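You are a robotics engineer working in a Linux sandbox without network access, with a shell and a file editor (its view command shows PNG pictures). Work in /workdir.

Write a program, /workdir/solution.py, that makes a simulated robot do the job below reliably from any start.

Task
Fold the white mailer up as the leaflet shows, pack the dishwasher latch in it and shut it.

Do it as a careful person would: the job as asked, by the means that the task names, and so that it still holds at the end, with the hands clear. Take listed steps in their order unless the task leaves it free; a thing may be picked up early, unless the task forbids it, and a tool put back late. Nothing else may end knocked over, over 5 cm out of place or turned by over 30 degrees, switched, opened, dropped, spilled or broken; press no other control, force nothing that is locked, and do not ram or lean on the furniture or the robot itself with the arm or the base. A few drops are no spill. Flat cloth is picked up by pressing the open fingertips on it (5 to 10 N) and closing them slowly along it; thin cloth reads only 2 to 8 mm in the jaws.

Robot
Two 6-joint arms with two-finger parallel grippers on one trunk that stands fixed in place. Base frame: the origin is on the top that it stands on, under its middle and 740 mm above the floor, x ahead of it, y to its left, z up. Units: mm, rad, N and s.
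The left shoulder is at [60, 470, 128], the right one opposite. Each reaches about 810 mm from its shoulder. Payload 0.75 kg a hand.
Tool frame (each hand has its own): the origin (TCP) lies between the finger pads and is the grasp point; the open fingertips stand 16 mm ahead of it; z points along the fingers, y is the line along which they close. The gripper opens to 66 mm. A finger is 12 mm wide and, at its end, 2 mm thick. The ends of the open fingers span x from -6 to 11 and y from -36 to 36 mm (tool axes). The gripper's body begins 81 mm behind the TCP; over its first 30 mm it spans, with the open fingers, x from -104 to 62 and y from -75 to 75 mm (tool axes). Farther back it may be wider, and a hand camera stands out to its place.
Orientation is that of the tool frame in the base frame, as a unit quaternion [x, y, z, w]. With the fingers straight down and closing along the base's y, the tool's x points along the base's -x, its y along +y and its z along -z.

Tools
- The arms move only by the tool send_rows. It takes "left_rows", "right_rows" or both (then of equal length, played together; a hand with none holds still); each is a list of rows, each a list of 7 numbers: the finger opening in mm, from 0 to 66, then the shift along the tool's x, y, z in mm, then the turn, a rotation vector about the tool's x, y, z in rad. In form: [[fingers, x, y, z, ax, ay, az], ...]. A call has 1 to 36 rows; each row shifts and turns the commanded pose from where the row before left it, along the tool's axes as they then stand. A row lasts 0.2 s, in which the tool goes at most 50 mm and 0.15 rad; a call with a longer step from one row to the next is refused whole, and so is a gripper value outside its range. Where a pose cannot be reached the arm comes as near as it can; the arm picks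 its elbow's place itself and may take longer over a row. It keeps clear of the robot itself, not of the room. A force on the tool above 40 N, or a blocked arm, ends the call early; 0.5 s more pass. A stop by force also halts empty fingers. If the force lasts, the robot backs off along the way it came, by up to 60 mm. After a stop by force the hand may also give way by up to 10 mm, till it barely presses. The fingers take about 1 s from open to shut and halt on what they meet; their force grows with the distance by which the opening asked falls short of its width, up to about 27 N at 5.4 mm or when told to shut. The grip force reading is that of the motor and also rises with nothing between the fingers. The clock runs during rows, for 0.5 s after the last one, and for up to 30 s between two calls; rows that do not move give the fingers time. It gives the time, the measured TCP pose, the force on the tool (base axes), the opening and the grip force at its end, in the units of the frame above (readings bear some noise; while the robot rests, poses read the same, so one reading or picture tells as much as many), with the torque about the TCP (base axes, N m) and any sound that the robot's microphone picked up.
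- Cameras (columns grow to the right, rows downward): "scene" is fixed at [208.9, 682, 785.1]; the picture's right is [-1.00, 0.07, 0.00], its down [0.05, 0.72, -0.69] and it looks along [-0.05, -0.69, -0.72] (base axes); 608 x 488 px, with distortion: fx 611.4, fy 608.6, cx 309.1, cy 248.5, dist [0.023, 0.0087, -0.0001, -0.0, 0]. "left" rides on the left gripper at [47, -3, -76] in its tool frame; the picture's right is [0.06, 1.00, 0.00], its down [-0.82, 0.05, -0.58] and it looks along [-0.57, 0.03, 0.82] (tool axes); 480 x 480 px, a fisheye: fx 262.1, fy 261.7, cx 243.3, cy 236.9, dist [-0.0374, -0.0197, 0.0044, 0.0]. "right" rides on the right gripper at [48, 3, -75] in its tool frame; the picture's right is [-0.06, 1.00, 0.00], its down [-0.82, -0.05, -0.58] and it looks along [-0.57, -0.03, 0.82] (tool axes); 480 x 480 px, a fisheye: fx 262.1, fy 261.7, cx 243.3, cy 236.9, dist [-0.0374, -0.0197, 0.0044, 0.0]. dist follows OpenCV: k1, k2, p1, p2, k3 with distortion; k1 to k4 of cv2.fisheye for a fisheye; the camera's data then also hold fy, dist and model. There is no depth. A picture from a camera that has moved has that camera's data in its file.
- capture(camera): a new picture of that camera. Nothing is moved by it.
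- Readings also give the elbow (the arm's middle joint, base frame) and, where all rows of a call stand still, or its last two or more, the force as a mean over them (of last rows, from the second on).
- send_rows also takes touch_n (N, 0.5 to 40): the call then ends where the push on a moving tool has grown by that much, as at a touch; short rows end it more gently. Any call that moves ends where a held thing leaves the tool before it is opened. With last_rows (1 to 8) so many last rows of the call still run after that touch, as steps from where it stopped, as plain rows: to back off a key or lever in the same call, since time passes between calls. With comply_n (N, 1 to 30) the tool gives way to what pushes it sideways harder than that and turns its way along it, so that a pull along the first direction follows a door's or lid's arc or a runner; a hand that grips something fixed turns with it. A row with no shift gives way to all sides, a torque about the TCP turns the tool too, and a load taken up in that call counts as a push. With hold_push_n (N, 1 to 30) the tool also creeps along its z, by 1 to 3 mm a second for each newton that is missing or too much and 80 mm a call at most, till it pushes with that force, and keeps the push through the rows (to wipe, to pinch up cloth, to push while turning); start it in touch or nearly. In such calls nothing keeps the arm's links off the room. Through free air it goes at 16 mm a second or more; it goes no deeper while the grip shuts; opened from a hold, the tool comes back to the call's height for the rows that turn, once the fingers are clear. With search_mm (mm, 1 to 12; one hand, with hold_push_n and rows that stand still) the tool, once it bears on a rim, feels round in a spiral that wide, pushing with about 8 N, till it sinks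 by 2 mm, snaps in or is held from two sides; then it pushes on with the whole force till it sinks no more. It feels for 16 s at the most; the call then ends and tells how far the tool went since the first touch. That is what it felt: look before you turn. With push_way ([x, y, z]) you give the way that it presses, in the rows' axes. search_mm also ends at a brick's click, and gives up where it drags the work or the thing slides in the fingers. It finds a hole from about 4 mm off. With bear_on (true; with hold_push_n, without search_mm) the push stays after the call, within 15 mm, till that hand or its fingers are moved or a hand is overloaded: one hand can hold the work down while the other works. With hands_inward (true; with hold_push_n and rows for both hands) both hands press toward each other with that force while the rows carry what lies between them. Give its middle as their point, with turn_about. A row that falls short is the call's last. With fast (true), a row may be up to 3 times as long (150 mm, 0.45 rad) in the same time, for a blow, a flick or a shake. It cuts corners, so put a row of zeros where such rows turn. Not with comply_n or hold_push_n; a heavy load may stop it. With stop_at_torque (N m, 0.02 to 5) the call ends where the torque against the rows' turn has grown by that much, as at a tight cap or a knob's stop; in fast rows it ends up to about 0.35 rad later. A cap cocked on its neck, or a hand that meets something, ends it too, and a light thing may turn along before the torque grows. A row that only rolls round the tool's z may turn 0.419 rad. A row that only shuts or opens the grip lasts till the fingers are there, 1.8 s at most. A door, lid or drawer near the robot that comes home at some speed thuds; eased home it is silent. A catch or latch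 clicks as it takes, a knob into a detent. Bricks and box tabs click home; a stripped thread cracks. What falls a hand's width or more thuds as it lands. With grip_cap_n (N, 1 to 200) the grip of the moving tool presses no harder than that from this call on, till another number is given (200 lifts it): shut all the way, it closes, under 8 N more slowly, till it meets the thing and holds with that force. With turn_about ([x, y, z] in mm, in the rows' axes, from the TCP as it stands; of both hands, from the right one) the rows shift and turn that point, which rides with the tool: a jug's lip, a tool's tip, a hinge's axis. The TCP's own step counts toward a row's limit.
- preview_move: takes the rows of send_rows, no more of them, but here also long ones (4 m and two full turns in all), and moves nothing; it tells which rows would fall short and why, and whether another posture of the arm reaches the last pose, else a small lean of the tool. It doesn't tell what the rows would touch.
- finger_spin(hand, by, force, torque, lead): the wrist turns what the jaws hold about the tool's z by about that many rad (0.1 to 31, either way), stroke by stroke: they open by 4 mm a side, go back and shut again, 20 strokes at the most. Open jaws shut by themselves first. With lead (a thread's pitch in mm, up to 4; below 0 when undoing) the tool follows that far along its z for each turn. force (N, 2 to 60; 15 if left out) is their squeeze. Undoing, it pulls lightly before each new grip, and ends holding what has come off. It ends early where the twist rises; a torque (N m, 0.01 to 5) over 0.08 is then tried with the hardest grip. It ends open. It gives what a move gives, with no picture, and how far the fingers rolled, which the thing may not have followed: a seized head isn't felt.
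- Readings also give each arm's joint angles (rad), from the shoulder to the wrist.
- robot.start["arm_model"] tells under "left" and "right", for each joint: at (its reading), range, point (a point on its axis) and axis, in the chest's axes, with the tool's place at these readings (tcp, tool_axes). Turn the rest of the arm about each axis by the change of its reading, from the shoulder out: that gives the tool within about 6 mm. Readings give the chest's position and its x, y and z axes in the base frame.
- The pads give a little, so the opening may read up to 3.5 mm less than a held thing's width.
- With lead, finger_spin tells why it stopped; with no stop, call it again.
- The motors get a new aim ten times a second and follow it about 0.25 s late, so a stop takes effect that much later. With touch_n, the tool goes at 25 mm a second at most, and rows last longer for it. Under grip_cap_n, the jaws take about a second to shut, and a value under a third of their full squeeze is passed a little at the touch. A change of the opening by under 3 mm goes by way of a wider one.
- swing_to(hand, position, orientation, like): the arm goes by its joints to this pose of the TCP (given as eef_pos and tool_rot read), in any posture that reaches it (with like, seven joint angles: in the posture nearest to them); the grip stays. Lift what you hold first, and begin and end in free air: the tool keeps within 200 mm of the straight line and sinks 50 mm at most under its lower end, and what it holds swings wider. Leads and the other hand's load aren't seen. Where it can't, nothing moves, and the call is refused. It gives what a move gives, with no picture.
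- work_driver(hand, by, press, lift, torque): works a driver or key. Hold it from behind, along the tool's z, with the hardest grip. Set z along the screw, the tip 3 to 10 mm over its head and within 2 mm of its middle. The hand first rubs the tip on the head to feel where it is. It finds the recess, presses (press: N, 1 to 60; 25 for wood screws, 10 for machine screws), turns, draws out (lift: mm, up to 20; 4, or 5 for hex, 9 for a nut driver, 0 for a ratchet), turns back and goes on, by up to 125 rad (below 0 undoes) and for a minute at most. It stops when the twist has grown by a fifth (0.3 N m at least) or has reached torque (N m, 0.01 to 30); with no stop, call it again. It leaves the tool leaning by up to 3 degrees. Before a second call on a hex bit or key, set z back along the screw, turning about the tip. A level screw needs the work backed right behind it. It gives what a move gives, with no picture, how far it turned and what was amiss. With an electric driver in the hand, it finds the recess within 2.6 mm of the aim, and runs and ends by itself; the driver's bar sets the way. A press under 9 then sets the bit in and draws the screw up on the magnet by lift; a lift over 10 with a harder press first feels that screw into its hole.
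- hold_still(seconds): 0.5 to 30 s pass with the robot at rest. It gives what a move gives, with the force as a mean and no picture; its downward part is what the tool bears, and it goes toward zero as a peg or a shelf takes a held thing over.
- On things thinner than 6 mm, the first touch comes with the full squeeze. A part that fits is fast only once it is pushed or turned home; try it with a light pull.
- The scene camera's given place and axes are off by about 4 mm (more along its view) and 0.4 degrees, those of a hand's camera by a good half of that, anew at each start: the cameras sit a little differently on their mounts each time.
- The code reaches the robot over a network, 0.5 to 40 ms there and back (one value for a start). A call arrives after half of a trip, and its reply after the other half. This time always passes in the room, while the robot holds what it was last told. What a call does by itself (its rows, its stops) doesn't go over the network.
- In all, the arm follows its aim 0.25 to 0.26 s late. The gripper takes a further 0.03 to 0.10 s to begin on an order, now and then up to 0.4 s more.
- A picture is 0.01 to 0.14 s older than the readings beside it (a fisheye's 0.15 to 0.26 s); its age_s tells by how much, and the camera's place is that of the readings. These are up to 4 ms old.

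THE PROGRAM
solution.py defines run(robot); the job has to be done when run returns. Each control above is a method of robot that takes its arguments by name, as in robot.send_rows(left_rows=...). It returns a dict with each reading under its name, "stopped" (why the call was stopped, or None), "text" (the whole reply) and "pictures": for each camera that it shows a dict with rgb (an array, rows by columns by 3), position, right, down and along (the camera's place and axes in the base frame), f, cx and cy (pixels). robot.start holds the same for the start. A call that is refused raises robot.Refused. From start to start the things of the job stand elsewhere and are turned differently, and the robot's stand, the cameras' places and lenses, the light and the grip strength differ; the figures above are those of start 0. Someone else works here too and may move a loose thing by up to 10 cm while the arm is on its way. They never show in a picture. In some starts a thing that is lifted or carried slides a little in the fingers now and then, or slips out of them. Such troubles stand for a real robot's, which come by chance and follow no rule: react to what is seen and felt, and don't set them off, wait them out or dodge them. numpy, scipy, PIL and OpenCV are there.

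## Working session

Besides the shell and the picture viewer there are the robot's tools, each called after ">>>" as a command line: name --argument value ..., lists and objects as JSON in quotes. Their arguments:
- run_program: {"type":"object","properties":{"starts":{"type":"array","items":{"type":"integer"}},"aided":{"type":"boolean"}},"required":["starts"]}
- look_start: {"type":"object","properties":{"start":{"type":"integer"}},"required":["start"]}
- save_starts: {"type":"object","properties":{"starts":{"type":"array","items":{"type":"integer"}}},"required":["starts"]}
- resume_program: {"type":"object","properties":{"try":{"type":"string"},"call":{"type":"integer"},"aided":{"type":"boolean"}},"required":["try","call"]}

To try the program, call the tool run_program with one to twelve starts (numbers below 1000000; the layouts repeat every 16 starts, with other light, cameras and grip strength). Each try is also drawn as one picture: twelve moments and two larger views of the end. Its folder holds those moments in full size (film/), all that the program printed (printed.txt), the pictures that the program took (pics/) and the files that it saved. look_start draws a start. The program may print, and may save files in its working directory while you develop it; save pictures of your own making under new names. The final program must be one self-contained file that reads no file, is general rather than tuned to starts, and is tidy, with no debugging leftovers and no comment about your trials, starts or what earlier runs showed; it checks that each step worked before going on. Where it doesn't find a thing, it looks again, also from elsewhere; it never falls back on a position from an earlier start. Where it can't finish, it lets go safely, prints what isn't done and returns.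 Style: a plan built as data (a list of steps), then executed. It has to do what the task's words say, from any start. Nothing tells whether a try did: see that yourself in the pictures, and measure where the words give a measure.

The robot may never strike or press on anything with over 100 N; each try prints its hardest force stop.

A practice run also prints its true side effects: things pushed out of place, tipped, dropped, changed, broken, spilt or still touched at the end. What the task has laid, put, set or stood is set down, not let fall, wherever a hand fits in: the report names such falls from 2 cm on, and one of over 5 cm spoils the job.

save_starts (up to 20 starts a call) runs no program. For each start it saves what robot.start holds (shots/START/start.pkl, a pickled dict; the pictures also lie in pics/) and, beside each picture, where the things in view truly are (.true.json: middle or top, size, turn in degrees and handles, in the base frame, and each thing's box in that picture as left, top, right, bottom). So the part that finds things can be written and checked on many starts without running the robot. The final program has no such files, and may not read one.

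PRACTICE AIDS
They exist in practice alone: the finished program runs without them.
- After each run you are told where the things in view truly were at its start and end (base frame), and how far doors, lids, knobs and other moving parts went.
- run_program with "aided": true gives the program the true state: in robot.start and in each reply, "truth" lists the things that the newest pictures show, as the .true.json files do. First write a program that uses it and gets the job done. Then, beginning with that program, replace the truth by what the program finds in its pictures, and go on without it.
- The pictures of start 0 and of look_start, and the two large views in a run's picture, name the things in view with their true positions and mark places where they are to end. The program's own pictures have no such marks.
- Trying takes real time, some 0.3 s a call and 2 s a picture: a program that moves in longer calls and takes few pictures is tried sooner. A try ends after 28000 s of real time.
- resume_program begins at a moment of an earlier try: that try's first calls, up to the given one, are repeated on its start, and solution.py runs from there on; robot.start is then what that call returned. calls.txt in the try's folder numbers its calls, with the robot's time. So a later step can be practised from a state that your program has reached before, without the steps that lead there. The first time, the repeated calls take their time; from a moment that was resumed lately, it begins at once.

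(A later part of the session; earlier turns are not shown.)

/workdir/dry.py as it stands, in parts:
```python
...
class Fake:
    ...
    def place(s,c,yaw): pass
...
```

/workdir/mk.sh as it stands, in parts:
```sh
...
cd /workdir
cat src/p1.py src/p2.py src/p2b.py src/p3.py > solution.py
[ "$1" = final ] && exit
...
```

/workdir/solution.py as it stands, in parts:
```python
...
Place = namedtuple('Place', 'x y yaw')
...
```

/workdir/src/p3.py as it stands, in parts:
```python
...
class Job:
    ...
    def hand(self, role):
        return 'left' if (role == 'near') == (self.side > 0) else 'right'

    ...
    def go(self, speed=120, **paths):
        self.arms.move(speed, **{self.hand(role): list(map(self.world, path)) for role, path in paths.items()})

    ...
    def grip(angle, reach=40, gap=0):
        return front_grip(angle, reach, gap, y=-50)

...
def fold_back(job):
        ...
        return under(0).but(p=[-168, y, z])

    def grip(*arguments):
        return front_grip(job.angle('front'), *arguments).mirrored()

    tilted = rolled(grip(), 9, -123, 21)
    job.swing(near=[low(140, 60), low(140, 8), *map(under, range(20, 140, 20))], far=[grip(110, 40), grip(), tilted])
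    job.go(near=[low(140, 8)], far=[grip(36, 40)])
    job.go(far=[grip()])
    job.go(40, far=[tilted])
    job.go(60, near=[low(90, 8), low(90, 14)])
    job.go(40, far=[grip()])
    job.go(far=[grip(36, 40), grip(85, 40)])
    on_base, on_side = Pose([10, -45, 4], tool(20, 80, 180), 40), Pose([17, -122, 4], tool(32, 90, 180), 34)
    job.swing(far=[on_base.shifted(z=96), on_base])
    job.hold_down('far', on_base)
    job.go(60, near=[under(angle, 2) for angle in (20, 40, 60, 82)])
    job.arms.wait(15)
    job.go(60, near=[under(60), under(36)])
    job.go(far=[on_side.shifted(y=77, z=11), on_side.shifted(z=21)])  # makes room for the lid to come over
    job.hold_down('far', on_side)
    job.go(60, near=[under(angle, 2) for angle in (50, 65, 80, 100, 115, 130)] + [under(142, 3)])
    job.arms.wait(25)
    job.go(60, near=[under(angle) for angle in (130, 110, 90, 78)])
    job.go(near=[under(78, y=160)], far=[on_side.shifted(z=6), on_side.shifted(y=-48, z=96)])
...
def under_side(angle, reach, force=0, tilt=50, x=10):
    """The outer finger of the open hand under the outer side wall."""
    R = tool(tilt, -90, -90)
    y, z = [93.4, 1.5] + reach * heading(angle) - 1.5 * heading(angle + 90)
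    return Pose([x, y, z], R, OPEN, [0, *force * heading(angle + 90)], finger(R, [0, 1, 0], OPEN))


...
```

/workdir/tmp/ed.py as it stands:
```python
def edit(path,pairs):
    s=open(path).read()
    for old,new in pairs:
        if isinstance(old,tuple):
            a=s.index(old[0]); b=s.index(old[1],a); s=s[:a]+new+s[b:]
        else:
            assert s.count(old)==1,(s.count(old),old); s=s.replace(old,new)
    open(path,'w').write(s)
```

```bash
cd /workdir && python3 - <<'E'
import sys; sys.path.insert(0,'tmp')
from ed import edit
edit('src/p3.py',[("""    job.go(far=[grip()])
    job.go(40, far=[tilted])
    job.go(60, near=[under_side(5, 75)])
    job.go(40, far=[upright])
""","""    job.go(far=[grip()])
    carrier = job.arms.arm[job.hand('far')]
    miss = carrier.miss()
    job.go(40, far=[tilted])
    job.go(60, near=[under_side(5, 75)])
    job.go(40, far=[upright])
    if by == 'front':  # as the joints' friction gives, the hand shifts and takes the mailer along
        job.place = Place(*(job.place[:2] + (carrier.miss() - miss)[:2]), job.place.yaw)
""")])
E
./mk.sh final && timeout 250 python3 dry2.py 9 366 2>&1 | tail -8 | cut -c1-200; timeout 250 python3 dry4.py 4 -71 2>&1 | tail -2 | cut -c1-200; python3 -m pyflakes solution.py 2>&1 | head; awk 'length>120' solution.py | wc -l; grep -c "DEV" solution.py; diff solution.py runs/079_start116/solution.py; mkdir -p tmp/v82 && cp src/* solution.py tmp/v82/
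```

```text
  0 _fm 19 views
  3 refine_calibration 10 views
  4 fold_front rows 74: r table finger1_4 -6
  9 crease_side rows 163: r limit 5 4
  9 crease_side rows 166: r limit 5 4
  20 pack_latch rows 349: l lid rail 13
  20 pack_latch rows 350: l base finger1_0 2; l front finger1_7 2; l lid rail 10; l wing- block 14
dry done 385 calls
24 shut_lid                                                                   
25 carry_leaflet       swingl 22 swingr 28 rowsl -2 rowsr 1                   
python3.13: No module named pyflakes
0
0
486,489c486
<         coloured = (free > 0) & (red > 80) & (green > 0.5 * red)
<         coolest, warmest = np.percentile(warmth[coloured], [10, 90]) if coloured.any() else (0, 0)
<         warmth -= np.float32(min(0, coolest) + max(0, warmest - 0.85))  # takes out a strong colour cast
<         woody = coloured & (warmth > 0.5)
---
>         woody = (free > 0) & (warmth > 0.5) & (red > 80) & (green > 0.5 * red)
1440c1437
<     def astride(wall, top, gap=0, back=0):
---
>     def astride(wall, top, gap=0, back=-1):
1453,1454d1449
<     carrier = job.arms.arm[job.hand('far')]
<     miss = carrier.miss()
1458,1462d1452
<     if by == 'front':  # as the joints' friction gives, the hand shifts and takes the mailer along
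<         job.place = Place(*(job.place[:2] + (carrier.miss() - miss)[:2]), job.place.yaw)
<     job.go(60, near=[under_side(20, 62, 1), astride(27, 40, 36)])
<     job.go(near=[astride(27, 40)])
<     # Only now may the far hand let go: a loose blank slides down the finger, and the wrong hinge is gripped.
1464a1455,1456
>     job.go(60, near=[under_side(20, 62, 1), astride(27, 40, 36)])
>     job.go(near=[astride(27, 40)])
```

>>> run_program --starts '[123,124,126,127,128,130,133,135,136,138,141,148]'

```text
start 123: the program ran to its end; ended at 1113 s after 565 calls; force stops 0; side effects: none; picture: runs/082_start123/film.png
truly, at the start (base frame, mm): white mailer middle [200.0, -152.0, 2.0], turned 57.0 degrees; dishwasher latch middle [194.0, 173.0, 12.0], turned -146.0 degrees; white mailer inside top [197.0, -150.0, 3.0], turned 57.0 degrees; white mailer right inner wall middle [295.0, -4.0, 2.0], turned to 0.0 degrees (shut 90.0, open 0.0); white mailer right wall top middle [280.0, -27.0, 2.0], turned to 0.0 degrees (shut 90.0, open 0.0); white mailer right outer wall middle [264.0, -52.0, 2.0], turned to -0.0 degrees (shut 90.0, open 0.0); white mailer right back ear middle [194.0, -12.0, 2.0], turned to 0.0 degrees (shut 90.0, open 0.0); white mailer right front ear middle [330.0, -99.0, 2.0], turned to -0.0 degrees (shut 90.0, open 0.0); white mailer front wall middle [269.0, -196.0, 2.0], turned to 0.0 degrees (shut 90.0, open 0.0); white mailer right lid wing middle [116.0, 21.0, 2.0], turned to 0.0 degrees (shut 90.0, open 0.0); white mailer back wall middle [131.0, -108.0, 2.0], turned to -0.0 degrees (shut 90.0, open 0.0); white mailer left front ear middle [206.0, -292.0, 2.0], turned to -0.0 degrees (shut 90.0, open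 0.0); white mailer lid middle [63.0, -64.0, 2.0], turned to -0.0 degrees (shut 90.0, open 0.0); white mailer left outer wall middle [136.0, -252.0, 2.0], turned to -0.0 degrees (shut 90.0, open 0.0); white mailer left wall top middle [120.0, -276.0, 2.0], turned to 0.0 degrees (shut 90.0, open 0.0); white mailer left inner wall middle [105.0, -300.0, 2.0], turned to 0.0 degrees (shut 90.0, open 0.0)
truly, at the end (base frame, mm): white mailer right wall top middle [228.0, 43.0, 53.0], turned to 82.8 degrees (shut 90.0, open 0.0); white mailer left wall top middle [150.0, -120.0, 53.0], turned to 82.2 degrees (shut 90.0, open 0.0); white mailer right lid wing middle [225.0, 35.0, 32.0], turned to 91.8 degrees (shut 90.0, open 0.0); white mailer right outer wall middle [229.0, 46.0, 27.0], turned to 89.5 degrees (shut 90.0, open 0.0); white mailer right inner wall middle [226.0, 40.0, 28.0], turned to 96.3 degrees (shut 90.0, open 0.0); white mailer left lid wing middle [155.0, -113.0, 32.0], turned to 91.0 degrees (shut 90.0, open 0.0); white mailer lid middle [189.0, -38.0, 50.0], turned to 90.9 degrees (shut 90.0, open 0.0); white mailer left inner wall middle [152.0, -117.0, 28.0], turned to 96.9 degrees (shut 90.0, open 0.0); white mailer left outer wall middle [149.0, -123.0, 27.0], turned to 89.5 degrees (shut 90.0, open 0.0); white mailer front wall middle [242.0, -63.0, 27.0], turned to 86.7 degrees (shut 90.0, open 0.0); white mailer tuck flap middle [238.0, -61.0, 26.0], turned to 88.5 degrees (shut 90.0, open 0.0); white mailer back wall middle [139.0, -15.0, 27.0], turned to 91.5 degrees (shut 90.0, open 0.0)
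truly, parts that move: white mailer right inner wall turns from 90 (shut) to 0 (open) degrees: 0 at the start, 0 to 109.2 on the way, 96.3 at the end; white mailer right wall top turns from 90 (shut) to 0 (open) degrees: 0 at the start, 0 to 101.7 on the way, 82.8 at the end; white mailer right outer wall turns from 90 (shut) to 0 (open) degrees: -0 at the start, -0.1 to 90.4 on the way, 89.5 at the end; white mailer right back ear turns from 90 (shut) to 0 (open) degrees: 0 at the start, -5 to 150.1 on the way, 89.5 at the end; white mailer right front ear turns from 90 (shut) to 0 (open) degrees: -0 at the start, -19.6 to 158.3 on the way, 89.5 at the end; white mailer front wall turns from 90 (shut) to 0 (open) degrees: 0 at the start, 0 to 143.2 on the way, 86.7 at the end; white mailer right lid wing turns from 90 (shut) to 0 (open) degrees: 0 at the start, 0 to 153.3 on the way, 91.8 at the end; white mailer back wall turns from 90 (shut) to 0 (open) degrees: -0 at the start, -0 to 91.5 on the way, 91.5 at the end
Trying to slide the blank to the edge of the table: the blank did not come along.
The latch is packed and the mailer is shut.

start 124: the program ran to its end; ended at 1141 s after 583 calls; force stops 0; side effects: none; picture: runs/082_start124/film.png
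truly, at the start (base frame, mm): white mailer middle [130.0, -202.0, 2.0], turned 102.0 degrees; dishwasher latch middle [60.0, 148.0, 12.0], turned 100.0 degrees; white mailer inside top [126.0, -203.0, 3.0], turned 102.0 degrees; white mailer right front ear middle [185.0, -74.0, 2.0], turned to -0.0 degrees (shut 90.0, open 0.0); white mailer left front ear middle [233.0, -298.0, 2.0], turned to -0.0 degrees (shut 90.0, open 0.0); white mailer right wall top middle [99.0, -58.0, 2.0], turned to 0.0 degrees (shut 90.0, open 0.0); white mailer right inner wall middle [93.0, -30.0, 2.0], turned to 0.0 degrees (shut 90.0, open 0.0); white mailer front wall middle [210.0, -185.0, 2.0], turned to 0.0 degrees (shut 90.0, open 0.0); white mailer right outer wall middle [105.0, -86.0, 2.0], turned to -0.0 degrees (shut 90.0, open 0.0); white mailer left wall top middle [161.0, -347.0, 2.0], turned to 0.0 degrees (shut 90.0, open 0.0); white mailer left inner wall middle [167.0, -375.0, 2.0], turned to 0.0 degrees (shut 90.0, open 0.0); white mailer left outer wall middle [155.0, -319.0, 2.0], turned to -0.0 degrees (shut 90.0, open 0.0); white mailer left back ear middle [75.0, -331.0, 2.0], turned to 0.0 degrees (shut 90.0, open 0.0); white mailer back wall middle [50.0, -220.0, 2.0], turned to -0.0 degrees (shut 90.0, open 0.0); white mailer left lid wing middle [-10.0, -335.0, 2.0], turned to 0.0 degrees (shut 90.0, open 0.0); white mailer right lid wing middle [-51.0, -138.0, 2.0], turned to 0.0 degrees (shut 90.0, open 0.0)
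truly, at the end (base frame, mm): white mailer right wall top middle [229.0, 48.0, 53.0], turned to 84.2 degrees (shut 90.0, open 0.0); white mailer left wall top middle [155.0, -117.0, 53.0], turned to 82.5 degrees (shut 90.0, open 0.0); white mailer right lid wing middle [226.0, 39.0, 32.0], turned to 92.5 degrees (shut 90.0, open 0.0); white mailer right outer wall middle [230.0, 51.0, 27.0], turned to 89.5 degrees (shut 90.0, open 0.0); white mailer right inner wall middle [227.0, 44.0, 28.0], turned to 95.0 degrees (shut 90.0, open 0.0); white mailer left front ear middle [186.0, -131.0, 27.0], turned to 89.5 degrees (shut 90.0, open 0.0); white mailer left lid wing middle [160.0, -109.0, 32.0], turned to 92.8 degrees (shut 90.0, open 0.0); white mailer left inner wall middle [157.0, -114.0, 28.0], turned to 96.7 degrees (shut 90.0, open 0.0); white mailer left outer wall middle [154.0, -120.0, 27.0], turned to 89.5 degrees (shut 90.0, open 0.0); white mailer lid middle [192.0, -35.0, 50.0], turned to 91.0 degrees (shut 90.0, open 0.0); white mailer front wall middle [245.0, -59.0, 27.0], turned to 86.0 degrees (shut 90.0, open 0.0); white mailer tuck flap middle [242.0, -57.0, 26.0], turned to 88.4 degrees (shut 90.0, open 0.0); white mailer back wall middle [141.0, -12.0, 27.0], turned to 91.4 degrees (shut 90.0, open 0.0)
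truly, parts that move: white mailer right front ear turns from 90 (shut) to 0 (open) degrees: -0 at the start, -24.4 to 157 on the way, 89.5 at the end; white mailer left front ear turns from 90 (shut) to 0 (open) degrees: -0 at the start, -24.4 to 155.4 on the way, 89.5 at the end; white mailer right wall top turns from 90 (shut) to 0 (open) degrees: 0 at the start, -0.2 to 95.8 on the way, 84.2 at the end; white mailer right inner wall turns from 90 (shut) to 0 (open) degrees: 0 at the start, 0 to 114.9 on the way, 95 at the end; white mailer front wall turns from 90 (shut) to 0 (open) degrees: 0 at the start, 0 to 144.9 on the way, 86 at the end; white mailer right outer wall turns from 90 (shut) to 0 (open) degrees: -0 at the start, -0.1 to 90.5 on the way, 89.5 at the end; white mailer left wall top turns from 90 (shut) to 0 (open) degrees: 0 at the start, 0 to 102.5 on the way, 82.5 at the end; white mailer left inner wall turns from 90 (shut) to 0 (open) degrees: 0 at the start, 0 to 106.2 on the way, 96.7 at the end
Trying to roll the left wall over: the outer panel rests at 49 degrees.
The latch is packed and the mailer is shut.

start 126: the program ran to its end; ended at 1078 s after 536 calls; force stops 0; side effects: none; picture: runs/082_start126/film.png
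truly, at the start (base frame, mm): white mailer middle [275.0, -146.0, 2.0], turned 82.0 degrees; dishwasher latch middle [162.0, 182.0, 12.0], turned -111.0 degrees; white mailer inside top [271.0, -145.0, 3.0], turned 82.0 degrees; white mailer right inner wall middle [299.0, 29.0, 2.0], turned to 0.0 degrees (shut 90.0, open 0.0); white mailer left front ear middle [339.0, -270.0, 2.0], turned to -0.0 degrees (shut 90.0, open 0.0); white mailer right wall top middle [295.0, 1.0, 2.0], turned to 0.0 degrees (shut 90.0, open 0.0); white mailer right front ear middle [370.0, -43.0, 2.0], turned to -0.0 degrees (shut 90.0, open 0.0); white mailer front wall middle [356.0, -157.0, 2.0], turned to -0.0 degrees (shut 90.0, open 0.0); white mailer right outer wall middle [291.0, -28.0, 2.0], turned to -0.0 degrees (shut 90.0, open 0.0); white mailer left outer wall middle [259.0, -264.0, 2.0], turned to -0.0 degrees (shut 90.0, open 0.0); white mailer left wall top middle [255.0, -292.0, 2.0], turned to 0.0 degrees (shut 90.0, open 0.0); white mailer left inner wall middle [251.0, -320.0, 2.0], turned to 0.0 degrees (shut 90.0, open 0.0); white mailer right back ear middle [210.0, -21.0, 2.0], turned to 0.0 degrees (shut 90.0, open 0.0); white mailer left back ear middle [179.0, -248.0, 2.0], turned to 0.0 degrees (shut 90.0, open 0.0); white mailer back wall middle [193.0, -135.0, 2.0], turned to -0.0 degrees (shut 90.0, open 0.0); white mailer right lid wing middle [126.0, -24.0, 2.0], turned to 0.0 degrees (shut 90.0, open 0.0)
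truly, at the end (base frame, mm): white mailer right wall top middle [230.0, 49.0, 53.0], turned to 82.4 degrees (shut 90.0, open 0.0); white mailer left wall top middle [155.0, -116.0, 53.0], turned to 80.8 degrees (shut 90.0, open 0.0); white mailer right lid wing middle [227.0, 40.0, 32.0], turned to 93.0 degrees (shut 90.0, open 0.0); white mailer right outer wall middle [231.0, 52.0, 27.0], turned to 89.5 degrees (shut 90.0, open 0.0); white mailer right inner wall middle [228.0, 45.0, 28.0], turned to 96.7 degrees (shut 90.0, open 0.0); white mailer left lid wing middle [159.0, -108.0, 32.0], turned to 91.8 degrees (shut 90.0, open 0.0); white mailer left inner wall middle [157.0, -112.0, 29.0], turned to 98.3 degrees (shut 90.0, open 0.0); white mailer lid middle [192.0, -33.0, 50.0], turned to 90.9 degrees (shut 90.0, open 0.0); white mailer left outer wall middle [154.0, -119.0, 27.0], turned to 89.5 degrees (shut 90.0, open 0.0); white mailer front wall middle [245.0, -58.0, 27.0], turned to 86.9 degrees (shut 90.0, open 0.0); white mailer tuck flap middle [242.0, -56.0, 26.0], turned to 88.5 degrees (shut 90.0, open 0.0); white mailer back wall middle [142.0, -10.0, 27.0], turned to 91.5 degrees (shut 90.0, open 0.0)
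truly, parts that move: white mailer right inner wall turns from 90 (shut) to 0 (open) degrees: 0 at the start, 0 to 110 on the way, 96.7 at the end; white mailer left front ear turns from 90 (shut) to 0 (open) degrees: -0 at the start, -23.3 to 158.1 on the way, 89.5 at the end; white mailer right wall top turns from 90 (shut) to 0 (open) degrees: 0 at the start, 0 to 102.5 on the way, 82.4 at the end; white mailer right front ear turns from 90 (shut) to 0 (open) degrees: -0 at the start, -23.3 to 158.2 on the way, 89.5 at the end; white mailer front wall turns from 90 (shut) to 0 (open) degrees: -0 at the start, -0 to 144.5 on the way, 86.9 at the end; white mailer right outer wall turns from 90 (shut) to 0 (open) degrees: -0 at the start, -0.1 to 90.6 on the way, 89.5 at the end; white mailer left outer wall turns from 90 (shut) to 0 (open) degrees: -0 at the start, -0 to 90.5 on the way, 89.5 at the end; white mailer left wall top turns from 90 (shut) to 0 (open) degrees: 0 at the start, 0 to 101.8 on the way, 80.8 at the end
The latch is packed and the mailer is shut.

start 127: the program ran to its end; ended at 1053 s after 525 calls; force stops 0; side effects: none; picture: runs/082_start127/film.png
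truly, at the start (base frame, mm): white mailer middle [192.0, -152.0, 2.0], turned 104.0 degrees; dishwasher latch middle [102.0, 274.0, 12.0], turned 56.0 degrees; white mailer inside top [188.0, -153.0, 3.0], turned 104.0 degrees; white mailer left front ear middle [298.0, -244.0, 2.0], turned to -0.0 degrees (shut 90.0, open 0.0); white mailer right front ear middle [242.0, -21.0, 2.0], turned to -0.0 degrees (shut 90.0, open 0.0); white mailer front wall middle [271.0, -132.0, 2.0], turned to 0.0 degrees (shut 90.0, open 0.0); white mailer left wall top middle [227.0, -295.0, 2.0], turned to 0.0 degrees (shut 90.0, open 0.0); white mailer left outer wall middle [220.0, -267.0, 2.0], turned to -0.0 degrees (shut 90.0, open 0.0); white mailer left inner wall middle [234.0, -323.0, 2.0], turned to 0.0 degrees (shut 90.0, open 0.0); white mailer right inner wall middle [149.0, 19.0, 2.0], turned to 0.0 degrees (shut 90.0, open 0.0); white mailer right wall top middle [156.0, -8.0, 2.0], turned to 0.0 degrees (shut 90.0, open 0.0); white mailer right outer wall middle [163.0, -36.0, 2.0], turned to -0.0 degrees (shut 90.0, open 0.0); white mailer left back ear middle [141.0, -283.0, 2.0], turned to 0.0 degrees (shut 90.0, open 0.0); white mailer back wall middle [112.0, -172.0, 2.0], turned to -0.0 degrees (shut 90.0, open 0.0); white mailer left lid wing middle [57.0, -289.0, 2.0], turned to 0.0 degrees (shut 90.0, open 0.0); white mailer lid middle [34.0, -191.0, 2.0], turned to -0.0 degrees (shut 90.0, open 0.0)
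truly, at the end (base frame, mm): white mailer right wall top middle [224.0, 47.0, 53.0], turned to 84.9 degrees (shut 90.0, open 0.0); white mailer left wall top middle [149.0, -117.0, 53.0], turned to 81.4 degrees (shut 90.0, open 0.0); white mailer right lid wing middle [221.0, 38.0, 32.0], turned to 93.8 degrees (shut 90.0, open 0.0); white mailer right outer wall middle [226.0, 50.0, 27.0], turned to 89.5 degrees (shut 90.0, open 0.0); white mailer right inner wall middle [223.0, 44.0, 28.0], turned to 94.3 degrees (shut 90.0, open 0.0); white mailer left lid wing middle [153.0, -109.0, 32.0], turned to 91.7 degrees (shut 90.0, open 0.0); white mailer left inner wall middle [151.0, -113.0, 29.0], turned to 97.7 degrees (shut 90.0, open 0.0); white mailer left outer wall middle [148.0, -120.0, 27.0], turned to 89.5 degrees (shut 90.0, open 0.0); white mailer lid middle [187.0, -35.0, 50.0], turned to 91.0 degrees (shut 90.0, open 0.0); white mailer front wall middle [240.0, -60.0, 27.0], turned to 84.3 degrees (shut 90.0, open 0.0); white mailer tuck flap middle [236.0, -57.0, 26.0], turned to 88.3 degrees (shut 90.0, open 0.0); white mailer back wall middle [136.0, -12.0, 27.0], turned to 91.4 degrees (shut 90.0, open 0.0)
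truly, parts that move: white mailer left front ear turns from 90 (shut) to 0 (open) degrees: -0 at the start, -27.9 to 160.3 on the way, 89.5 at the end; white mailer right front ear turns from 90 (shut) to 0 (open) degrees: -0 at the start, -27.9 to 161 on the way, 89.4 at the end; white mailer front wall turns from 90 (shut) to 0 (open) degrees: 0 at the start, 0 to 146.4 on the way, 84.3 at the end; white mailer left wall top turns from 90 (shut) to 0 (open) degrees: 0 at the start, 0 to 97.9 on the way, 81.4 at the end; white mailer left outer wall turns from 90 (shut) to 0 (open) degrees: -0 at the start, -0 to 90.2 on the way, 89.5 at the end; white mailer left inner wall turns from 90 (shut) to 0 (open) degrees: 0 at the start, 0 to 109.7 on the way, 97.7 at the end; white mailer right inner wall turns from 90 (shut) to 0 (open) degrees: 0 at the start, 0 to 109.8 on the way, 94.3 at the end; white mailer right wall top turns from 90 (shut) to 0 (open) degrees: 0 at the start, 0 to 95.3 on the way, 84.9 at the end
The latch is packed and the mailer is shut.

start 128: the program ran to its end; ended at 1064 s after 533 calls; force stops 0; side effects: none; picture: runs/082_start128/film.png
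truly, at the start (base frame, mm): white mailer middle [142.0, -12.0, 2.0], turned 84.0 degrees; dishwasher latch middle [146.0, 270.0, 12.0], turned -144.0 degrees; white mailer inside top [138.0, -11.0, 3.0], turned 84.0 degrees; white mailer right inner wall middle [162.0, 164.0, 2.0], turned to 0.0 degrees (shut 90.0, open 0.0); white mailer right wall top middle [158.0, 135.0, 2.0], turned to 0.0 degrees (shut 90.0, open 0.0); white mailer right front ear middle [235.0, 94.0, 2.0], turned to -0.0 degrees (shut 90.0, open 0.0); white mailer left front ear middle [210.0, -134.0, 2.0], turned to -0.0 degrees (shut 90.0, open 0.0); white mailer right outer wall middle [155.0, 107.0, 2.0], turned to -0.0 degrees (shut 90.0, open 0.0); white mailer left inner wall middle [123.0, -187.0, 2.0], turned to 0.0 degrees (shut 90.0, open 0.0)
truly, at the end (base frame, mm): white mailer right wall top middle [224.0, 48.0, 53.0], turned to 81.8 degrees (shut 90.0, open 0.0); white mailer left wall top middle [148.0, -116.0, 53.0], turned to 82.1 degrees (shut 90.0, open 0.0); white mailer right lid wing middle [221.0, 40.0, 32.0], turned to 92.1 degrees (shut 90.0, open 0.0); white mailer right outer wall middle [225.0, 51.0, 27.0], turned to 89.5 degrees (shut 90.0, open 0.0); white mailer right inner wall middle [222.0, 44.0, 28.0], turned to 97.3 degrees (shut 90.0, open 0.0); white mailer left lid wing middle [153.0, -107.0, 32.0], turned to 93.7 degrees (shut 90.0, open 0.0); white mailer left inner wall middle [150.0, -112.0, 28.0], turned to 97.0 degrees (shut 90.0, open 0.0); white mailer left outer wall middle [147.0, -119.0, 27.0], turned to 89.5 degrees (shut 90.0, open 0.0); white mailer lid middle [186.0, -34.0, 50.0], turned to 90.9 degrees (shut 90.0, open 0.0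); white mailer front wall middle [239.0, -58.0, 27.0], turned to 86.3 degrees (shut 90.0, open 0.0); white mailer tuck flap middle [235.0, -56.0, 26.0], turned to 88.5 degrees (shut 90.0, open 0.0); white mailer back wall middle [136.0, -10.0, 27.0], turned to 91.5 degrees (shut 90.0, open 0.0)
truly, parts that move: white mailer right inner wall turns from 90 (shut) to 0 (open) degrees: 0 at the start, 0 to 109.6 on the way, 97.3 at the end; white mailer right wall top turns from 90 (shut) to 0 (open) degrees: 0 at the start, 0 to 95.1 on the way, 81.8 at the end; white mailer right front ear turns from 90 (shut) to 0 (open) degrees: -0 at the start, -26.1 to 154.7 on the way, 89.5 at the end; white mailer left front ear turns from 90 (shut) to 0 (open) degrees: -0 at the start, -26.1 to 156.2 on the way, 89.5 at the end; white mailer right outer wall turns from 90 (shut) to 0 (open) degrees: -0 at the start, -0.1 to 90.5 on the way, 89.5 at the end; white mailer left inner wall turns from 90 (shut) to 0 (open) degrees: 0 at the start, 0 to 109.3 on the way, 97 at the end; white mailer right back ear turns from 90 (shut) to 0 (open) degrees: 0 at the start, -6.5 to 150.3 on the way, 89.5 at the end; white mailer front wall turns from 90 (shut) to 0 (open) degrees: 0 at the start, 0 to 145.5 on the way, 86.3 at the end
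The latch is packed and the mailer is shut.

start 130: the program ran to its end; ended at 1050 s after 523 calls; force stops 0; side effects: none; picture: runs/082_start130/film.png
truly, at the start (base frame, mm): white mailer middle [227.0, 16.0, 2.0], turned 117.0 degrees; dishwasher latch middle [97.0, 273.0, 12.0], turned -6.0 degrees; white mailer inside top [223.0, 14.0, 3.0], turned 117.0 degrees; white mailer front wall middle [300.0, 53.0, 2.0], turned to 0.0 degrees (shut 90.0, open 0.0); white mailer left front ear middle [351.0, -50.0, 2.0], turned to -0.0 degrees (shut 90.0, open 0.0); white mailer left outer wall middle [281.0, -91.0, 2.0], turned to -0.0 degrees (shut 90.0, open 0.0); white mailer left wall top middle [294.0, -116.0, 2.0], turned to 0.0 degrees (shut 90.0, open 0.0); white mailer back wall middle [154.0, -21.0, 2.0], turned to -0.0 degrees (shut 90.0, open 0.0); white mailer right front ear middle [247.0, 154.0, 2.0], turned to -0.0 degrees (shut 90.0, open 0.0); white mailer left inner wall middle [306.0, -142.0, 2.0], turned to 0.0 degrees (shut 90.0, open 0.0); white mailer left back ear middle [206.0, -123.0, 2.0], turned to 0.0 degrees (shut 90.0, open 0.0); white mailer right outer wall middle [173.0, 122.0, 2.0], turned to -0.0 degrees (shut 90.0, open 0.0); white mailer right wall top middle [160.0, 148.0, 2.0], turned to 0.0 degrees (shut 90.0, open 0.0); white mailer right back ear middle [103.0, 82.0, 2.0], turned to 0.0 degrees (shut 90.0, open 0.0); white mailer right inner wall middle [148.0, 173.0, 2.0], turned to 0.0 degrees (shut 90.0, open 0.0); white mailer lid middle [82.0, -57.0, 2.0], turned to -0.0 degrees (shut 90.0, open 0.0)
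truly, at the end (base frame, mm): white mailer right wall top middle [238.0, 45.0, 53.0], turned to 81.4 degrees (shut 90.0, open 0.0); white mailer left wall top middle [164.0, -119.0, 53.0], turned to 82.8 degrees (shut 90.0, open 0.0); white mailer right lid wing middle [235.0, 36.0, 32.0], turned to 93.5 degrees (shut 90.0, open 0.0); white mailer right outer wall middle [240.0, 48.0, 27.0], turned to 89.5 degrees (shut 90.0, open 0.0); white mailer right inner wall middle [237.0, 42.0, 29.0], turned to 97.7 degrees (shut 90.0, open 0.0); white mailer left lid wing middle [168.0, -111.0, 32.0], turned to 92.5 degrees (shut 90.0, open 0.0); white mailer left inner wall middle [166.0, -116.0, 28.0], turned to 96.3 degrees (shut 90.0, open 0.0); white mailer left outer wall middle [163.0, -122.0, 27.0], turned to 89.5 degrees (shut 90.0, open 0.0); white mailer lid middle [201.0, -37.0, 50.0], turned to 90.9 degrees (shut 90.0, open 0.0); white mailer front wall middle [254.0, -61.0, 27.0], turned to 86.4 degrees (shut 90.0, open 0.0); white mailer tuck flap middle [251.0, -59.0, 26.0], turned to 88.5 degrees (shut 90.0, open 0.0); white mailer back wall middle [150.0, -14.0, 27.0], turned to 91.5 degrees (shut 90.0, open 0.0)
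truly, parts that move: white mailer front wall turns from 90 (shut) to 0 (open) degrees: 0 at the start, 0 to 144.5 on the way, 86.4 at the end; white mailer left front ear turns from 90 (shut) to 0 (open) degrees: -0 at the start, -23.2 to 157.9 on the way, 89.5 at the end; white mailer left outer wall turns from 90 (shut) to 0 (open) degrees: -0 at the start, -0 to 90.4 on the way, 89.5 at the end; white mailer left wall top turns from 90 (shut) to 0 (open) degrees: 0 at the start, 0 to 98.5 on the way, 82.8 at the end; white mailer back wall turns from 90 (shut) to 0 (open) degrees: -0 at the start, -0 to 91.5 on the way, 91.5 at the end; white mailer right front ear turns from 90 (shut) to 0 (open) degrees: -0 at the start, -23.2 to 157 on the way, 89.5 at the end; white mailer left inner wall turns from 90 (shut) to 0 (open) degrees: 0 at the start, 0 to 106.6 on the way, 96.3 at the end; white mailer left back ear turns from 90 (shut) to 0 (open) degrees: 0 at the start, -5.5 to 155.3 on the way, 89.5 at the end
The latch is packed and the mailer is shut.

start 133: the program ran to its end; ended at 1051 s after 516 calls; force stops 0; side effects: none; picture: runs/082_start133/film.png
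truly, at the start (base frame, mm): white mailer middle [137.0, -112.0, 2.0], turned 77.0 degrees; dishwasher latch middle [57.0, 242.0, 12.0], turned -146.0 degrees; white mailer inside top [133.0, -111.0, 3.0], turned 77.0 degrees; white mailer right front ear middle [242.0, -19.0, 2.0], turned to -0.0 degrees (shut 90.0, open 0.0); white mailer right inner wall middle [177.0, 60.0, 2.0], turned to 0.0 degrees (shut 90.0, open 0.0); white mailer front wall middle [217.0, -130.0, 2.0], turned to 0.0 degrees (shut 90.0, open 0.0); white mailer right wall top middle [171.0, 32.0, 2.0], turned to 0.0 degrees (shut 90.0, open 0.0); white mailer right outer wall middle [164.0, 4.0, 2.0], turned to -0.0 degrees (shut 90.0, open 0.0); white mailer left front ear middle [190.0, -242.0, 2.0], turned to -0.0 degrees (shut 90.0, open 0.0); white mailer left outer wall middle [110.0, -228.0, 2.0], turned to -0.0 degrees (shut 90.0, open 0.0); white mailer right back ear middle [85.0, 18.0, 2.0], turned to 0.0 degrees (shut 90.0, open 0.0); white mailer left wall top middle [104.0, -256.0, 2.0], turned to 0.0 degrees (shut 90.0, open 0.0); white mailer left inner wall middle [97.0, -283.0, 2.0], turned to 0.0 degrees (shut 90.0, open 0.0); white mailer back wall middle [57.0, -93.0, 2.0], turned to -0.0 degrees (shut 90.0, open 0.0); white mailer left back ear middle [33.0, -205.0, 2.0], turned to 0.0 degrees (shut 90.0, open 0.0); white mailer lid middle [-21.0, -75.0, 2.0], turned to -0.0 degrees (shut 90.0, open 0.0)
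truly, at the end (base frame, mm): white mailer right wall top middle [229.0, 47.0, 52.0], turned to 92.1 degrees (shut 90.0, open 0.0); white mailer left wall top middle [154.0, -118.0, 53.0], turned to 83.4 degrees (shut 90.0, open 0.0); white mailer right lid wing middle [226.0, 38.0, 32.0], turned to 93.1 degrees (shut 90.0, open 0.0); white mailer right outer wall middle [230.0, 50.0, 27.0], turned to 89.5 degrees (shut 90.0, open 0.0); white mailer right inner wall middle [227.0, 43.0, 27.0], turned to 87.1 degrees (shut 90.0, open 0.0); white mailer left front ear middle [185.0, -132.0, 28.0], turned to 89.5 degrees (shut 90.0, open 0.0); white mailer left lid wing middle [158.0, -110.0, 32.0], turned to 91.0 degrees (shut 90.0, open 0.0); white mailer left inner wall middle [156.0, -114.0, 28.0], turned to 95.8 degrees (shut 90.0, open 0.0); white mailer left outer wall middle [153.0, -121.0, 27.0], turned to 89.5 degrees (shut 90.0, open 0.0); white mailer lid middle [191.0, -35.0, 50.0], turned to 90.9 degrees (shut 90.0, open 0.0); white mailer front wall middle [245.0, -60.0, 27.0], turned to 85.0 degrees (shut 90.0, open 0.0); white mailer tuck flap middle [241.0, -58.0, 26.0], turned to 88.5 degrees (shut 90.0, open 0.0); white mailer back wall middle [141.0, -12.0, 27.0], turned to 91.5 degrees (shut 90.0, open 0.0)
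truly, parts that move: white mailer right front ear turns from 90 (shut) to 0 (open) degrees: -0 at the start, -25.4 to 159 on the way, 89.5 at the end; white mailer right inner wall turns from 90 (shut) to 0 (open) degrees: 0 at the start, 0 to 109.6 on the way, 87.1 at the end; white mailer front wall turns from 90 (shut) to 0 (open) degrees: 0 at the start, 0 to 145.3 on the way, 85 at the end; white mailer right wall top turns from 90 (shut) to 0 (open) degrees: 0 at the start, 0 to 93.7 on the way, 92.1 at the end; white mailer right outer wall turns from 90 (shut) to 0 (open) degrees: -0 at the start, -0.1 to 91.1 on the way, 89.5 at the end; white mailer left front ear turns from 90 (shut) to 0 (open) degrees: -0 at the start, -25.4 to 156.3 on the way, 89.5 at the end; white mailer left outer wall turns from 90 (shut) to 0 (open) degrees: -0 at the start, -0 to 90 on the way, 89.5 at the end; white mailer right back ear turns from 90 (shut) to 0 (open) degrees: 0 at the start, -7.5 to 152.3 on the way, 89.5 at the end
The latch is packed and the mailer is shut.

start 135: the program ran to its end; ended at 1056 s after 528 calls; force stops 0; side effects: none; picture: runs/082_start135/film.png
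truly, at the start (base frame, mm): white mailer middle [196.0, -85.0, 2.0], turned 66.0 degrees; dishwasher latch middle [11.0, 198.0, 12.0], turned -119.0 degrees; white mailer inside top [192.0, -84.0, 3.0], turned 66.0 degrees; white mailer front wall middle [271.0, -118.0, 2.0], turned to 0.0 degrees (shut 90.0, open 0.0); white mailer left front ear middle [224.0, -223.0, 2.0], turned to -0.0 degrees (shut 90.0, open 0.0); white mailer right inner wall middle [267.0, 76.0, 2.0], turned to 0.0 degrees (shut 90.0, open 0.0); white mailer right front ear middle [316.0, -13.0, 2.0], turned to -0.0 degrees (shut 90.0, open 0.0); white mailer right wall top middle [256.0, 50.0, 2.0], turned to 0.0 degrees (shut 90.0, open 0.0); white mailer right outer wall middle [244.0, 23.0, 2.0], turned to -0.0 degrees (shut 90.0, open 0.0); white mailer left outer wall middle [148.0, -194.0, 2.0], turned to -0.0 degrees (shut 90.0, open 0.0); white mailer left wall top middle [136.0, -221.0, 2.0], turned to 0.0 degrees (shut 90.0, open 0.0); white mailer right back ear middle [168.0, 52.0, 2.0], turned to 0.0 degrees (shut 90.0, open 0.0); white mailer left inner wall middle [125.0, -247.0, 2.0], turned to 0.0 degrees (shut 90.0, open 0.0); white mailer back wall middle [121.0, -52.0, 2.0], turned to -0.0 degrees (shut 90.0, open 0.0); white mailer left back ear middle [76.0, -158.0, 2.0], turned to 0.0 degrees (shut 90.0, open 0.0); white mailer right lid wing middle [86.0, 73.0, 2.0], turned to 0.0 degrees (shut 90.0, open 0.0)
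truly, at the end (base frame, mm): white mailer right wall top middle [228.0, 48.0, 53.0], turned to 82.4 degrees (shut 90.0, open 0.0); white mailer left wall top middle [154.0, -117.0, 53.0], turned to 82.2 degrees (shut 90.0, open 0.0); white mailer right lid wing middle [225.0, 40.0, 32.0], turned to 91.7 degrees (shut 90.0, open 0.0); white mailer right outer wall middle [230.0, 51.0, 27.0], turned to 89.5 degrees (shut 90.0, open 0.0); white mailer right inner wall middle [227.0, 44.0, 28.0], turned to 96.7 degrees (shut 90.0, open 0.0); white mailer left front ear middle [186.0, -131.0, 28.0], turned to 89.4 degrees (shut 90.0, open 0.0); white mailer left lid wing middle [158.0, -109.0, 32.0], turned to 90.6 degrees (shut 90.0, open 0.0); white mailer left inner wall middle [156.0, -113.0, 28.0], turned to 96.9 degrees (shut 90.0, open 0.0); white mailer left outer wall middle [153.0, -120.0, 27.0], turned to 89.5 degrees (shut 90.0, open 0.0); white mailer lid middle [191.0, -34.0, 50.0], turned to 90.9 degrees (shut 90.0, open 0.0); white mailer front wall middle [245.0, -58.0, 27.0], turned to 84.7 degrees (shut 90.0, open 0.0); white mailer tuck flap middle [241.0, -56.0, 26.0], turned to 88.4 degrees (shut 90.0, open 0.0); white mailer back wall middle [140.0, -12.0, 27.0], turned to 91.5 degrees (shut 90.0, open 0.0)
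truly, parts that move: white mailer front wall turns from 90 (shut) to 0 (open) degrees: 0 at the start, 0 to 142.9 on the way, 84.7 at the end; white mailer left front ear turns from 90 (shut) to 0 (open) degrees: -0 at the start, -19 to 159.2 on the way, 89.4 at the end; white mailer right inner wall turns from 90 (shut) to 0 (open) degrees: 0 at the start, 0 to 110 on the way, 96.7 at the end; white mailer right front ear turns from 90 (shut) to 0 (open) degrees: -0 at the start, -19 to 158.8 on the way, 89.4 at the end; white mailer right wall top turns from 90 (shut) to 0 (open) degrees: 0 at the start, 0 to 101.5 on the way, 82.4 at the end; white mailer right outer wall turns from 90 (shut) to 0 (open) degrees: -0 at the start, -0.1 to 90.5 on the way, 89.5 at the end; white mailer left outer wall turns from 90 (shut) to 0 (open) degrees: -0 at the start, -0 to 89.9 on the way, 89.5 at the end; white mailer left wall top turns from 90 (shut) to 0 (open) degrees: 0 at the start, 0 to 99.7 on the way, 82.2 at the end
The latch is packed and the mailer is shut.

start 136: the program ran to its end; ended at 1067 s after 527 calls; force stops 0; side effects: none; picture: runs/082_start136/film.png
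truly, at the start (base frame, mm): white mailer middle [117.0, -155.0, 2.0], turned 81.0 degrees; dishwasher latch middle [155.0, 166.0, 12.0], turned -10.0 degrees; white mailer inside top [113.0, -154.0, 3.0], turned 81.0 degrees; white mailer left front ear middle [178.0, -281.0, 2.0], turned to -0.0 degrees (shut 90.0, open 0.0); white mailer left inner wall middle [89.0, -329.0, 2.0], turned to 0.0 degrees (shut 90.0, open 0.0); white mailer left wall top middle [93.0, -301.0, 2.0], turned to 0.0 degrees (shut 90.0, open 0.0); white mailer left outer wall middle [98.0, -272.0, 2.0], turned to -0.0 degrees (shut 90.0, open 0.0); white mailer front wall middle [198.0, -168.0, 2.0], turned to 0.0 degrees (shut 90.0, open 0.0); white mailer left back ear middle [19.0, -255.0, 2.0], turned to 0.0 degrees (shut 90.0, open 0.0)
truly, at the end (base frame, mm): white mailer right wall top middle [226.0, 43.0, 53.0], turned to 85.7 degrees (shut 90.0, open 0.0); white mailer left wall top middle [149.0, -120.0, 53.0], turned to 81.7 degrees (shut 90.0, open 0.0); white mailer right lid wing middle [223.0, 35.0, 32.0], turned to 92.7 degrees (shut 90.0, open 0.0); white mailer right outer wall middle [227.0, 46.0, 27.0], turned to 89.5 degrees (shut 90.0, open 0.0); white mailer right inner wall middle [224.0, 40.0, 28.0], turned to 93.5 degrees (shut 90.0, open 0.0); white mailer left lid wing middle [153.0, -113.0, 32.0], turned to 88.8 degrees (shut 90.0, open 0.0); white mailer left inner wall middle [151.0, -117.0, 28.0], turned to 97.4 degrees (shut 90.0, open 0.0); white mailer left outer wall middle [148.0, -123.0, 27.0], turned to 89.5 degrees (shut 90.0, open 0.0); white mailer lid middle [187.0, -38.0, 50.0], turned to 90.9 degrees (shut 90.0, open 0.0); white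 mailer front wall middle [240.0, -63.0, 27.0], turned to 87.1 degrees (shut 90.0, open 0.0); white mailer tuck flap middle [236.0, -61.0, 26.0], turned to 88.5 degrees (shut 90.0, open 0.0); white mailer back wall middle [137.0, -15.0, 27.0], turned to 91.5 degrees (shut 90.0, open 0.0)
truly, parts that move: white mailer left front ear turns from 90 (shut) to 0 (open) degrees: -0 at the start, -27.8 to 153.9 on the way, 89.5 at the end; white mailer left inner wall turns from 90 (shut) to 0 (open) degrees: 0 at the start, 0 to 108.3 on the way, 97.4 at the end; white mailer left wall top turns from 90 (shut) to 0 (open) degrees: 0 at the start, 0 to 100.7 on the way, 81.7 at the end; white mailer left outer wall turns from 90 (shut) to 0 (open) degrees: -0 at the start, -0.1 to 89.9 on the way, 89.5 at the end; white mailer front wall turns from 90 (shut) to 0 (open) degrees: 0 at the start, 0 to 146.1 on the way, 87.1 at the end; white mailer left back ear turns from 90 (shut) to 0 (open) degrees: 0 at the start, -6.8 to 154.7 on the way, 89.5 at the end; white mailer right front ear turns from 90 (shut) to 0 (open) degrees: -0 at the start, -27.8 to 158.9 on the way, 89.7 at the end; white mailer right outer wall turns from 90 (shut) to 0 (open) degrees: -0 at the start, -0.1 to 90.5 on the way, 89.5 at the end
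The latch is packed and the mailer is shut.

start 138: the program ran to its end; ended at 1069 s after 552 calls; force stops 0; side effects: none; picture: runs/082_start138/film.png
truly, at the start (base frame, mm): white mailer middle [192.0, -127.0, 2.0], turned 83.0 degrees; dishwasher latch middle [75.0, 308.0, 12.0], turned 117.0 degrees; white mailer inside top [188.0, -126.0, 3.0], turned 83.0 degrees; white mailer left front ear middle [257.0, -251.0, 2.0], turned to -0.0 degrees (shut 90.0, open 0.0); white mailer front wall middle [273.0, -137.0, 2.0], turned to 0.0 degrees (shut 90.0, open 0.0); white mailer right front ear middle [287.0, -24.0, 2.0], turned to -0.0 degrees (shut 90.0, open 0.0); white mailer right inner wall middle [215.0, 48.0, 2.0], turned to 0.0 degrees (shut 90.0, open 0.0); white mailer right wall top middle [211.0, 20.0, 2.0], turned to 0.0 degrees (shut 90.0, open 0.0); white mailer right outer wall middle [207.0, -9.0, 2.0], turned to -0.0 degrees (shut 90.0, open 0.0); white mailer left outer wall middle [177.0, -245.0, 2.0], turned to -0.0 degrees (shut 90.0, open 0.0); white mailer left wall top middle [173.0, -273.0, 2.0], turned to 0.0 degrees (shut 90.0, open 0.0); white mailer left inner wall middle [169.0, -302.0, 2.0], turned to 0.0 degrees (shut 90.0, open 0.0); white mailer right back ear middle [127.0, -3.0, 2.0], turned to 0.0 degrees (shut 90.0, open 0.0); white mailer left back ear middle [97.0, -230.0, 2.0], turned to 0.0 degrees (shut 90.0, open 0.0); white mailer back wall middle [110.0, -116.0, 2.0], turned to -0.0 degrees (shut 90.0, open 0.0); white mailer right lid wing middle [42.0, -6.0, 2.0], turned to 0.0 degrees (shut 90.0, open 0.0)
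truly, at the end (base frame, mm): white mailer right wall top middle [230.0, 48.0, 53.0], turned to 87.6 degrees (shut 90.0, open 0.0); white mailer left wall top middle [160.0, -118.0, 53.0], turned to 82.6 degrees (shut 90.0, open 0.0); white mailer right lid wing middle [227.0, 40.0, 32.0], turned to 91.7 degrees (shut 90.0, open 0.0); white mailer right outer wall middle [231.0, 51.0, 27.0], turned to 89.4 degrees (shut 90.0, open 0.0); white mailer right inner wall middle [229.0, 44.0, 28.0], turned to 91.6 degrees (shut 90.0, open 0.0); white mailer left lid wing middle [164.0, -111.0, 32.0], turned to 90.6 degrees (shut 90.0, open 0.0); white mailer left inner wall middle [161.0, -115.0, 28.0], turned to 96.5 degrees (shut 90.0, open 0.0); white mailer left outer wall middle [159.0, -121.0, 27.0], turned to 89.5 degrees (shut 90.0, open 0.0); white mailer lid middle [195.0, -35.0, 50.0], turned to 90.9 degrees (shut 90.0, open 0.0); white mailer front wall middle [249.0, -58.0, 27.0], turned to 85.8 degrees (shut 90.0, open 0.0); white mailer tuck flap middle [245.0, -56.0, 26.0], turned to 88.4 degrees (shut 90.0, open 0.0); white mailer back wall middle [144.0, -14.0, 27.0], turned to 91.5 degrees (shut 90.0, open 0.0)
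truly, parts that move: white mailer left front ear turns from 90 (shut) to 0 (open) degrees: -0 at the start, -27.7 to 156.3 on the way, 89.5 at the end; white mailer front wall turns from 90 (shut) to 0 (open) degrees: 0 at the start, 0 to 146.1 on the way, 85.8 at the end; white mailer right front ear turns from 90 (shut) to 0 (open) degrees: -0 at the start, -27.7 to 156.6 on the way, 89.6 at the end; white mailer right inner wall turns from 90 (shut) to 0 (open) degrees: 0 at the start, 0 to 109.8 on the way, 91.6 at the end; white mailer right wall top turns from 90 (shut) to 0 (open) degrees: 0 at the start, 0 to 100.8 on the way, 87.6 at the end; white mailer right outer wall turns from 90 (shut) to 0 (open) degrees: -0 at the start, -0.1 to 90.4 on the way, 89.4 at the end; white mailer left outer wall turns from 90 (shut) to 0 (open) degrees: -0 at the start, -0 to 90 on the way, 89.5 at the end; white mailer left wall top turns from 90 (shut) to 0 (open) degrees: 0 at the start, 0 to 98.1 on the way, 82.6 at the end
The latch is packed and the mailer is shut.

start 141: the program ran to its end; ended at 1048 s after 527 calls; force stops 0; side effects: none; picture: runs/082_start141/film.png
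truly, at the start (base frame, mm): white mailer middle [202.0, -15.0, 2.0], turned 125.0 degrees; dishwasher latch middle [105.0, 213.0, 12.0], turned -47.0 degrees; white mailer inside top [198.0, -18.0, 3.0], turned 125.0 degrees; white mailer left front ear middle [333.0, -63.0, 2.0], turned to -0.0 degrees (shut 90.0, open 0.0); white mailer left outer wall middle [270.0, -113.0, 2.0], turned to -0.0 degrees (shut 90.0, open 0.0); white mailer left wall top middle [286.0, -137.0, 2.0], turned to 0.0 degrees (shut 90.0, open 0.0); white mailer left inner wall middle [302.0, -160.0, 2.0], turned to 0.0 degrees (shut 90.0, open 0.0); white mailer front wall middle [269.0, 31.0, 2.0], turned to 0.0 degrees (shut 90.0, open 0.0); white mailer left back ear middle [201.0, -156.0, 2.0], turned to 0.0 degrees (shut 90.0, open 0.0); white mailer back wall middle [134.0, -62.0, 2.0], turned to -0.0 degrees (shut 90.0, open 0.0); white mailer right front ear middle [203.0, 125.0, 2.0], turned to -0.0 degrees (shut 90.0, open 0.0); white mailer right outer wall middle [134.0, 82.0, 2.0], turned to -0.0 degrees (shut 90.0, open 0.0); white mailer left lid wing middle [124.0, -192.0, 2.0], turned to 0.0 degrees (shut 90.0, open 0.0); white mailer right wall top middle [117.0, 106.0, 2.0], turned to 0.0 degrees (shut 90.0, open 0.0); white mailer right inner wall middle [101.0, 129.0, 2.0], turned to 0.0 degrees (shut 90.0, open 0.0); white mailer lid middle [68.0, -108.0, 2.0], turned to -0.0 degrees (shut 90.0, open 0.0)
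truly, at the end (base frame, mm): white mailer right wall top middle [227.0, 49.0, 53.0], turned to 82.7 degrees (shut 90.0, open 0.0); white mailer left wall top middle [153.0, -116.0, 53.0], turned to 83.0 degrees (shut 90.0, open 0.0); white mailer right lid wing middle [224.0, 40.0, 32.0], turned to 92.0 degrees (shut 90.0, open 0.0); white mailer right outer wall middle [229.0, 52.0, 27.0], turned to 89.5 degrees (shut 90.0, open 0.0); white mailer left front ear middle [184.0, -130.0, 28.0], turned to 89.5 degrees (shut 90.0, open 0.0); white mailer right inner wall middle [226.0, 45.0, 28.0], turned to 96.4 degrees (shut 90.0, open 0.0); white mailer left lid wing middle [157.0, -108.0, 32.0], turned to 91.5 degrees (shut 90.0, open 0.0); white mailer left inner wall middle [155.0, -112.0, 28.0], turned to 96.1 degrees (shut 90.0, open 0.0); white mailer left outer wall middle [152.0, -119.0, 27.0], turned to 89.5 degrees (shut 90.0, open 0.0); white mailer lid middle [190.0, -34.0, 50.0], turned to 90.9 degrees (shut 90.0, open 0.0); white mailer front wall middle [244.0, -58.0, 27.0], turned to 85.4 degrees (shut 90.0, open 0.0); white mailer tuck flap middle [239.0, -56.0, 26.0], turned to 88.5 degrees (shut 90.0, open 0.0); white mailer back wall middle [139.0, -11.0, 27.0], turned to 91.5 degrees (shut 90.0, open 0.0)
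truly, parts that move: white mailer left front ear turns from 90 (shut) to 0 (open) degrees: -0 at the start, -19.9 to 159.8 on the way, 89.5 at the end; white mailer left outer wall turns from 90 (shut) to 0 (open) degrees: -0 at the start, -0 to 90.2 on the way, 89.5 at the end; white mailer left wall top turns from 90 (shut) to 0 (open) degrees: 0 at the start, 0 to 98 on the way, 83 at the end; white mailer left inner wall turns from 90 (shut) to 0 (open) degrees: 0 at the start, 0 to 107.9 on the way, 96.1 at the end; white mailer front wall turns from 90 (shut) to 0 (open) degrees: 0 at the start, 0 to 143.3 on the way, 85.4 at the end; white mailer left back ear turns from 90 (shut) to 0 (open) degrees: 0 at the start, -5.6 to 151.6 on the way, 89.5 at the end; white mailer back wall turns from 90 (shut) to 0 (open) degrees: -0 at the start, -0 to 91.5 on the way, 91.5 at the end; white mailer right front ear turns from 90 (shut) to 0 (open) degrees: -0 at the start, -19.9 to 156.4 on the way, 89.5 at the end
The latch is packed and the mailer is shut.

start 148: the program ran to its end; ended at 1261 s after 667 calls; force stops 0; side effects: none; picture: runs/082_start148/film.png
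truly, at the start (base frame, mm): white mailer middle [128.0, 219.0, 2.0], turned -125.0 degrees; dishwasher latch middle [124.0, -192.0, 12.0], turned 49.0 degrees; white mailer inside top [132.0, 216.0, 3.0], turned -125.0 degrees; white mailer left inner wall middle [230.0, 362.0, 2.0], turned to 0.0 degrees (shut 90.0, open 0.0); white mailer left wall top middle [214.0, 339.0, 2.0], turned to 0.0 degrees (shut 90.0, open 0.0); white mailer left back ear middle [260.0, 265.0, 2.0], turned to 0.0 degrees (shut 90.0, open 0.0); white mailer left outer wall middle [197.0, 316.0, 2.0], turned to -0.0 degrees (shut 90.0, open 0.0); white mailer left lid wing middle [320.0, 206.0, 2.0], turned to 0.0 degrees (shut 90.0, open 0.0); white mailer left front ear middle [129.0, 359.0, 2.0], turned to -0.0 degrees (shut 90.0, open 0.0); white mailer back wall middle [195.0, 171.0, 2.0], turned to -0.0 degrees (shut 90.0, open 0.0); white mailer lid middle [261.0, 125.0, 2.0], turned to -0.0 degrees (shut 90.0, open 0.0); white mailer front wall middle [62.0, 266.0, 2.0], turned to 0.0 degrees (shut 90.0, open 0.0); white mailer tuck flap middle [324.0, 80.0, 2.0], turned to -0.0 degrees (shut 90.0, open 0.0); mailer leaflet middle [459.0, 30.0, 133.0], turned -106.0 degrees; white mailer right back ear middle [128.0, 78.0, 2.0], turned to 0.0 degrees (shut 90.0, open 0.0); white mailer right lid wing middle [204.0, 42.0, 2.0], turned to 0.0 degrees (shut 90.0, open 0.0)
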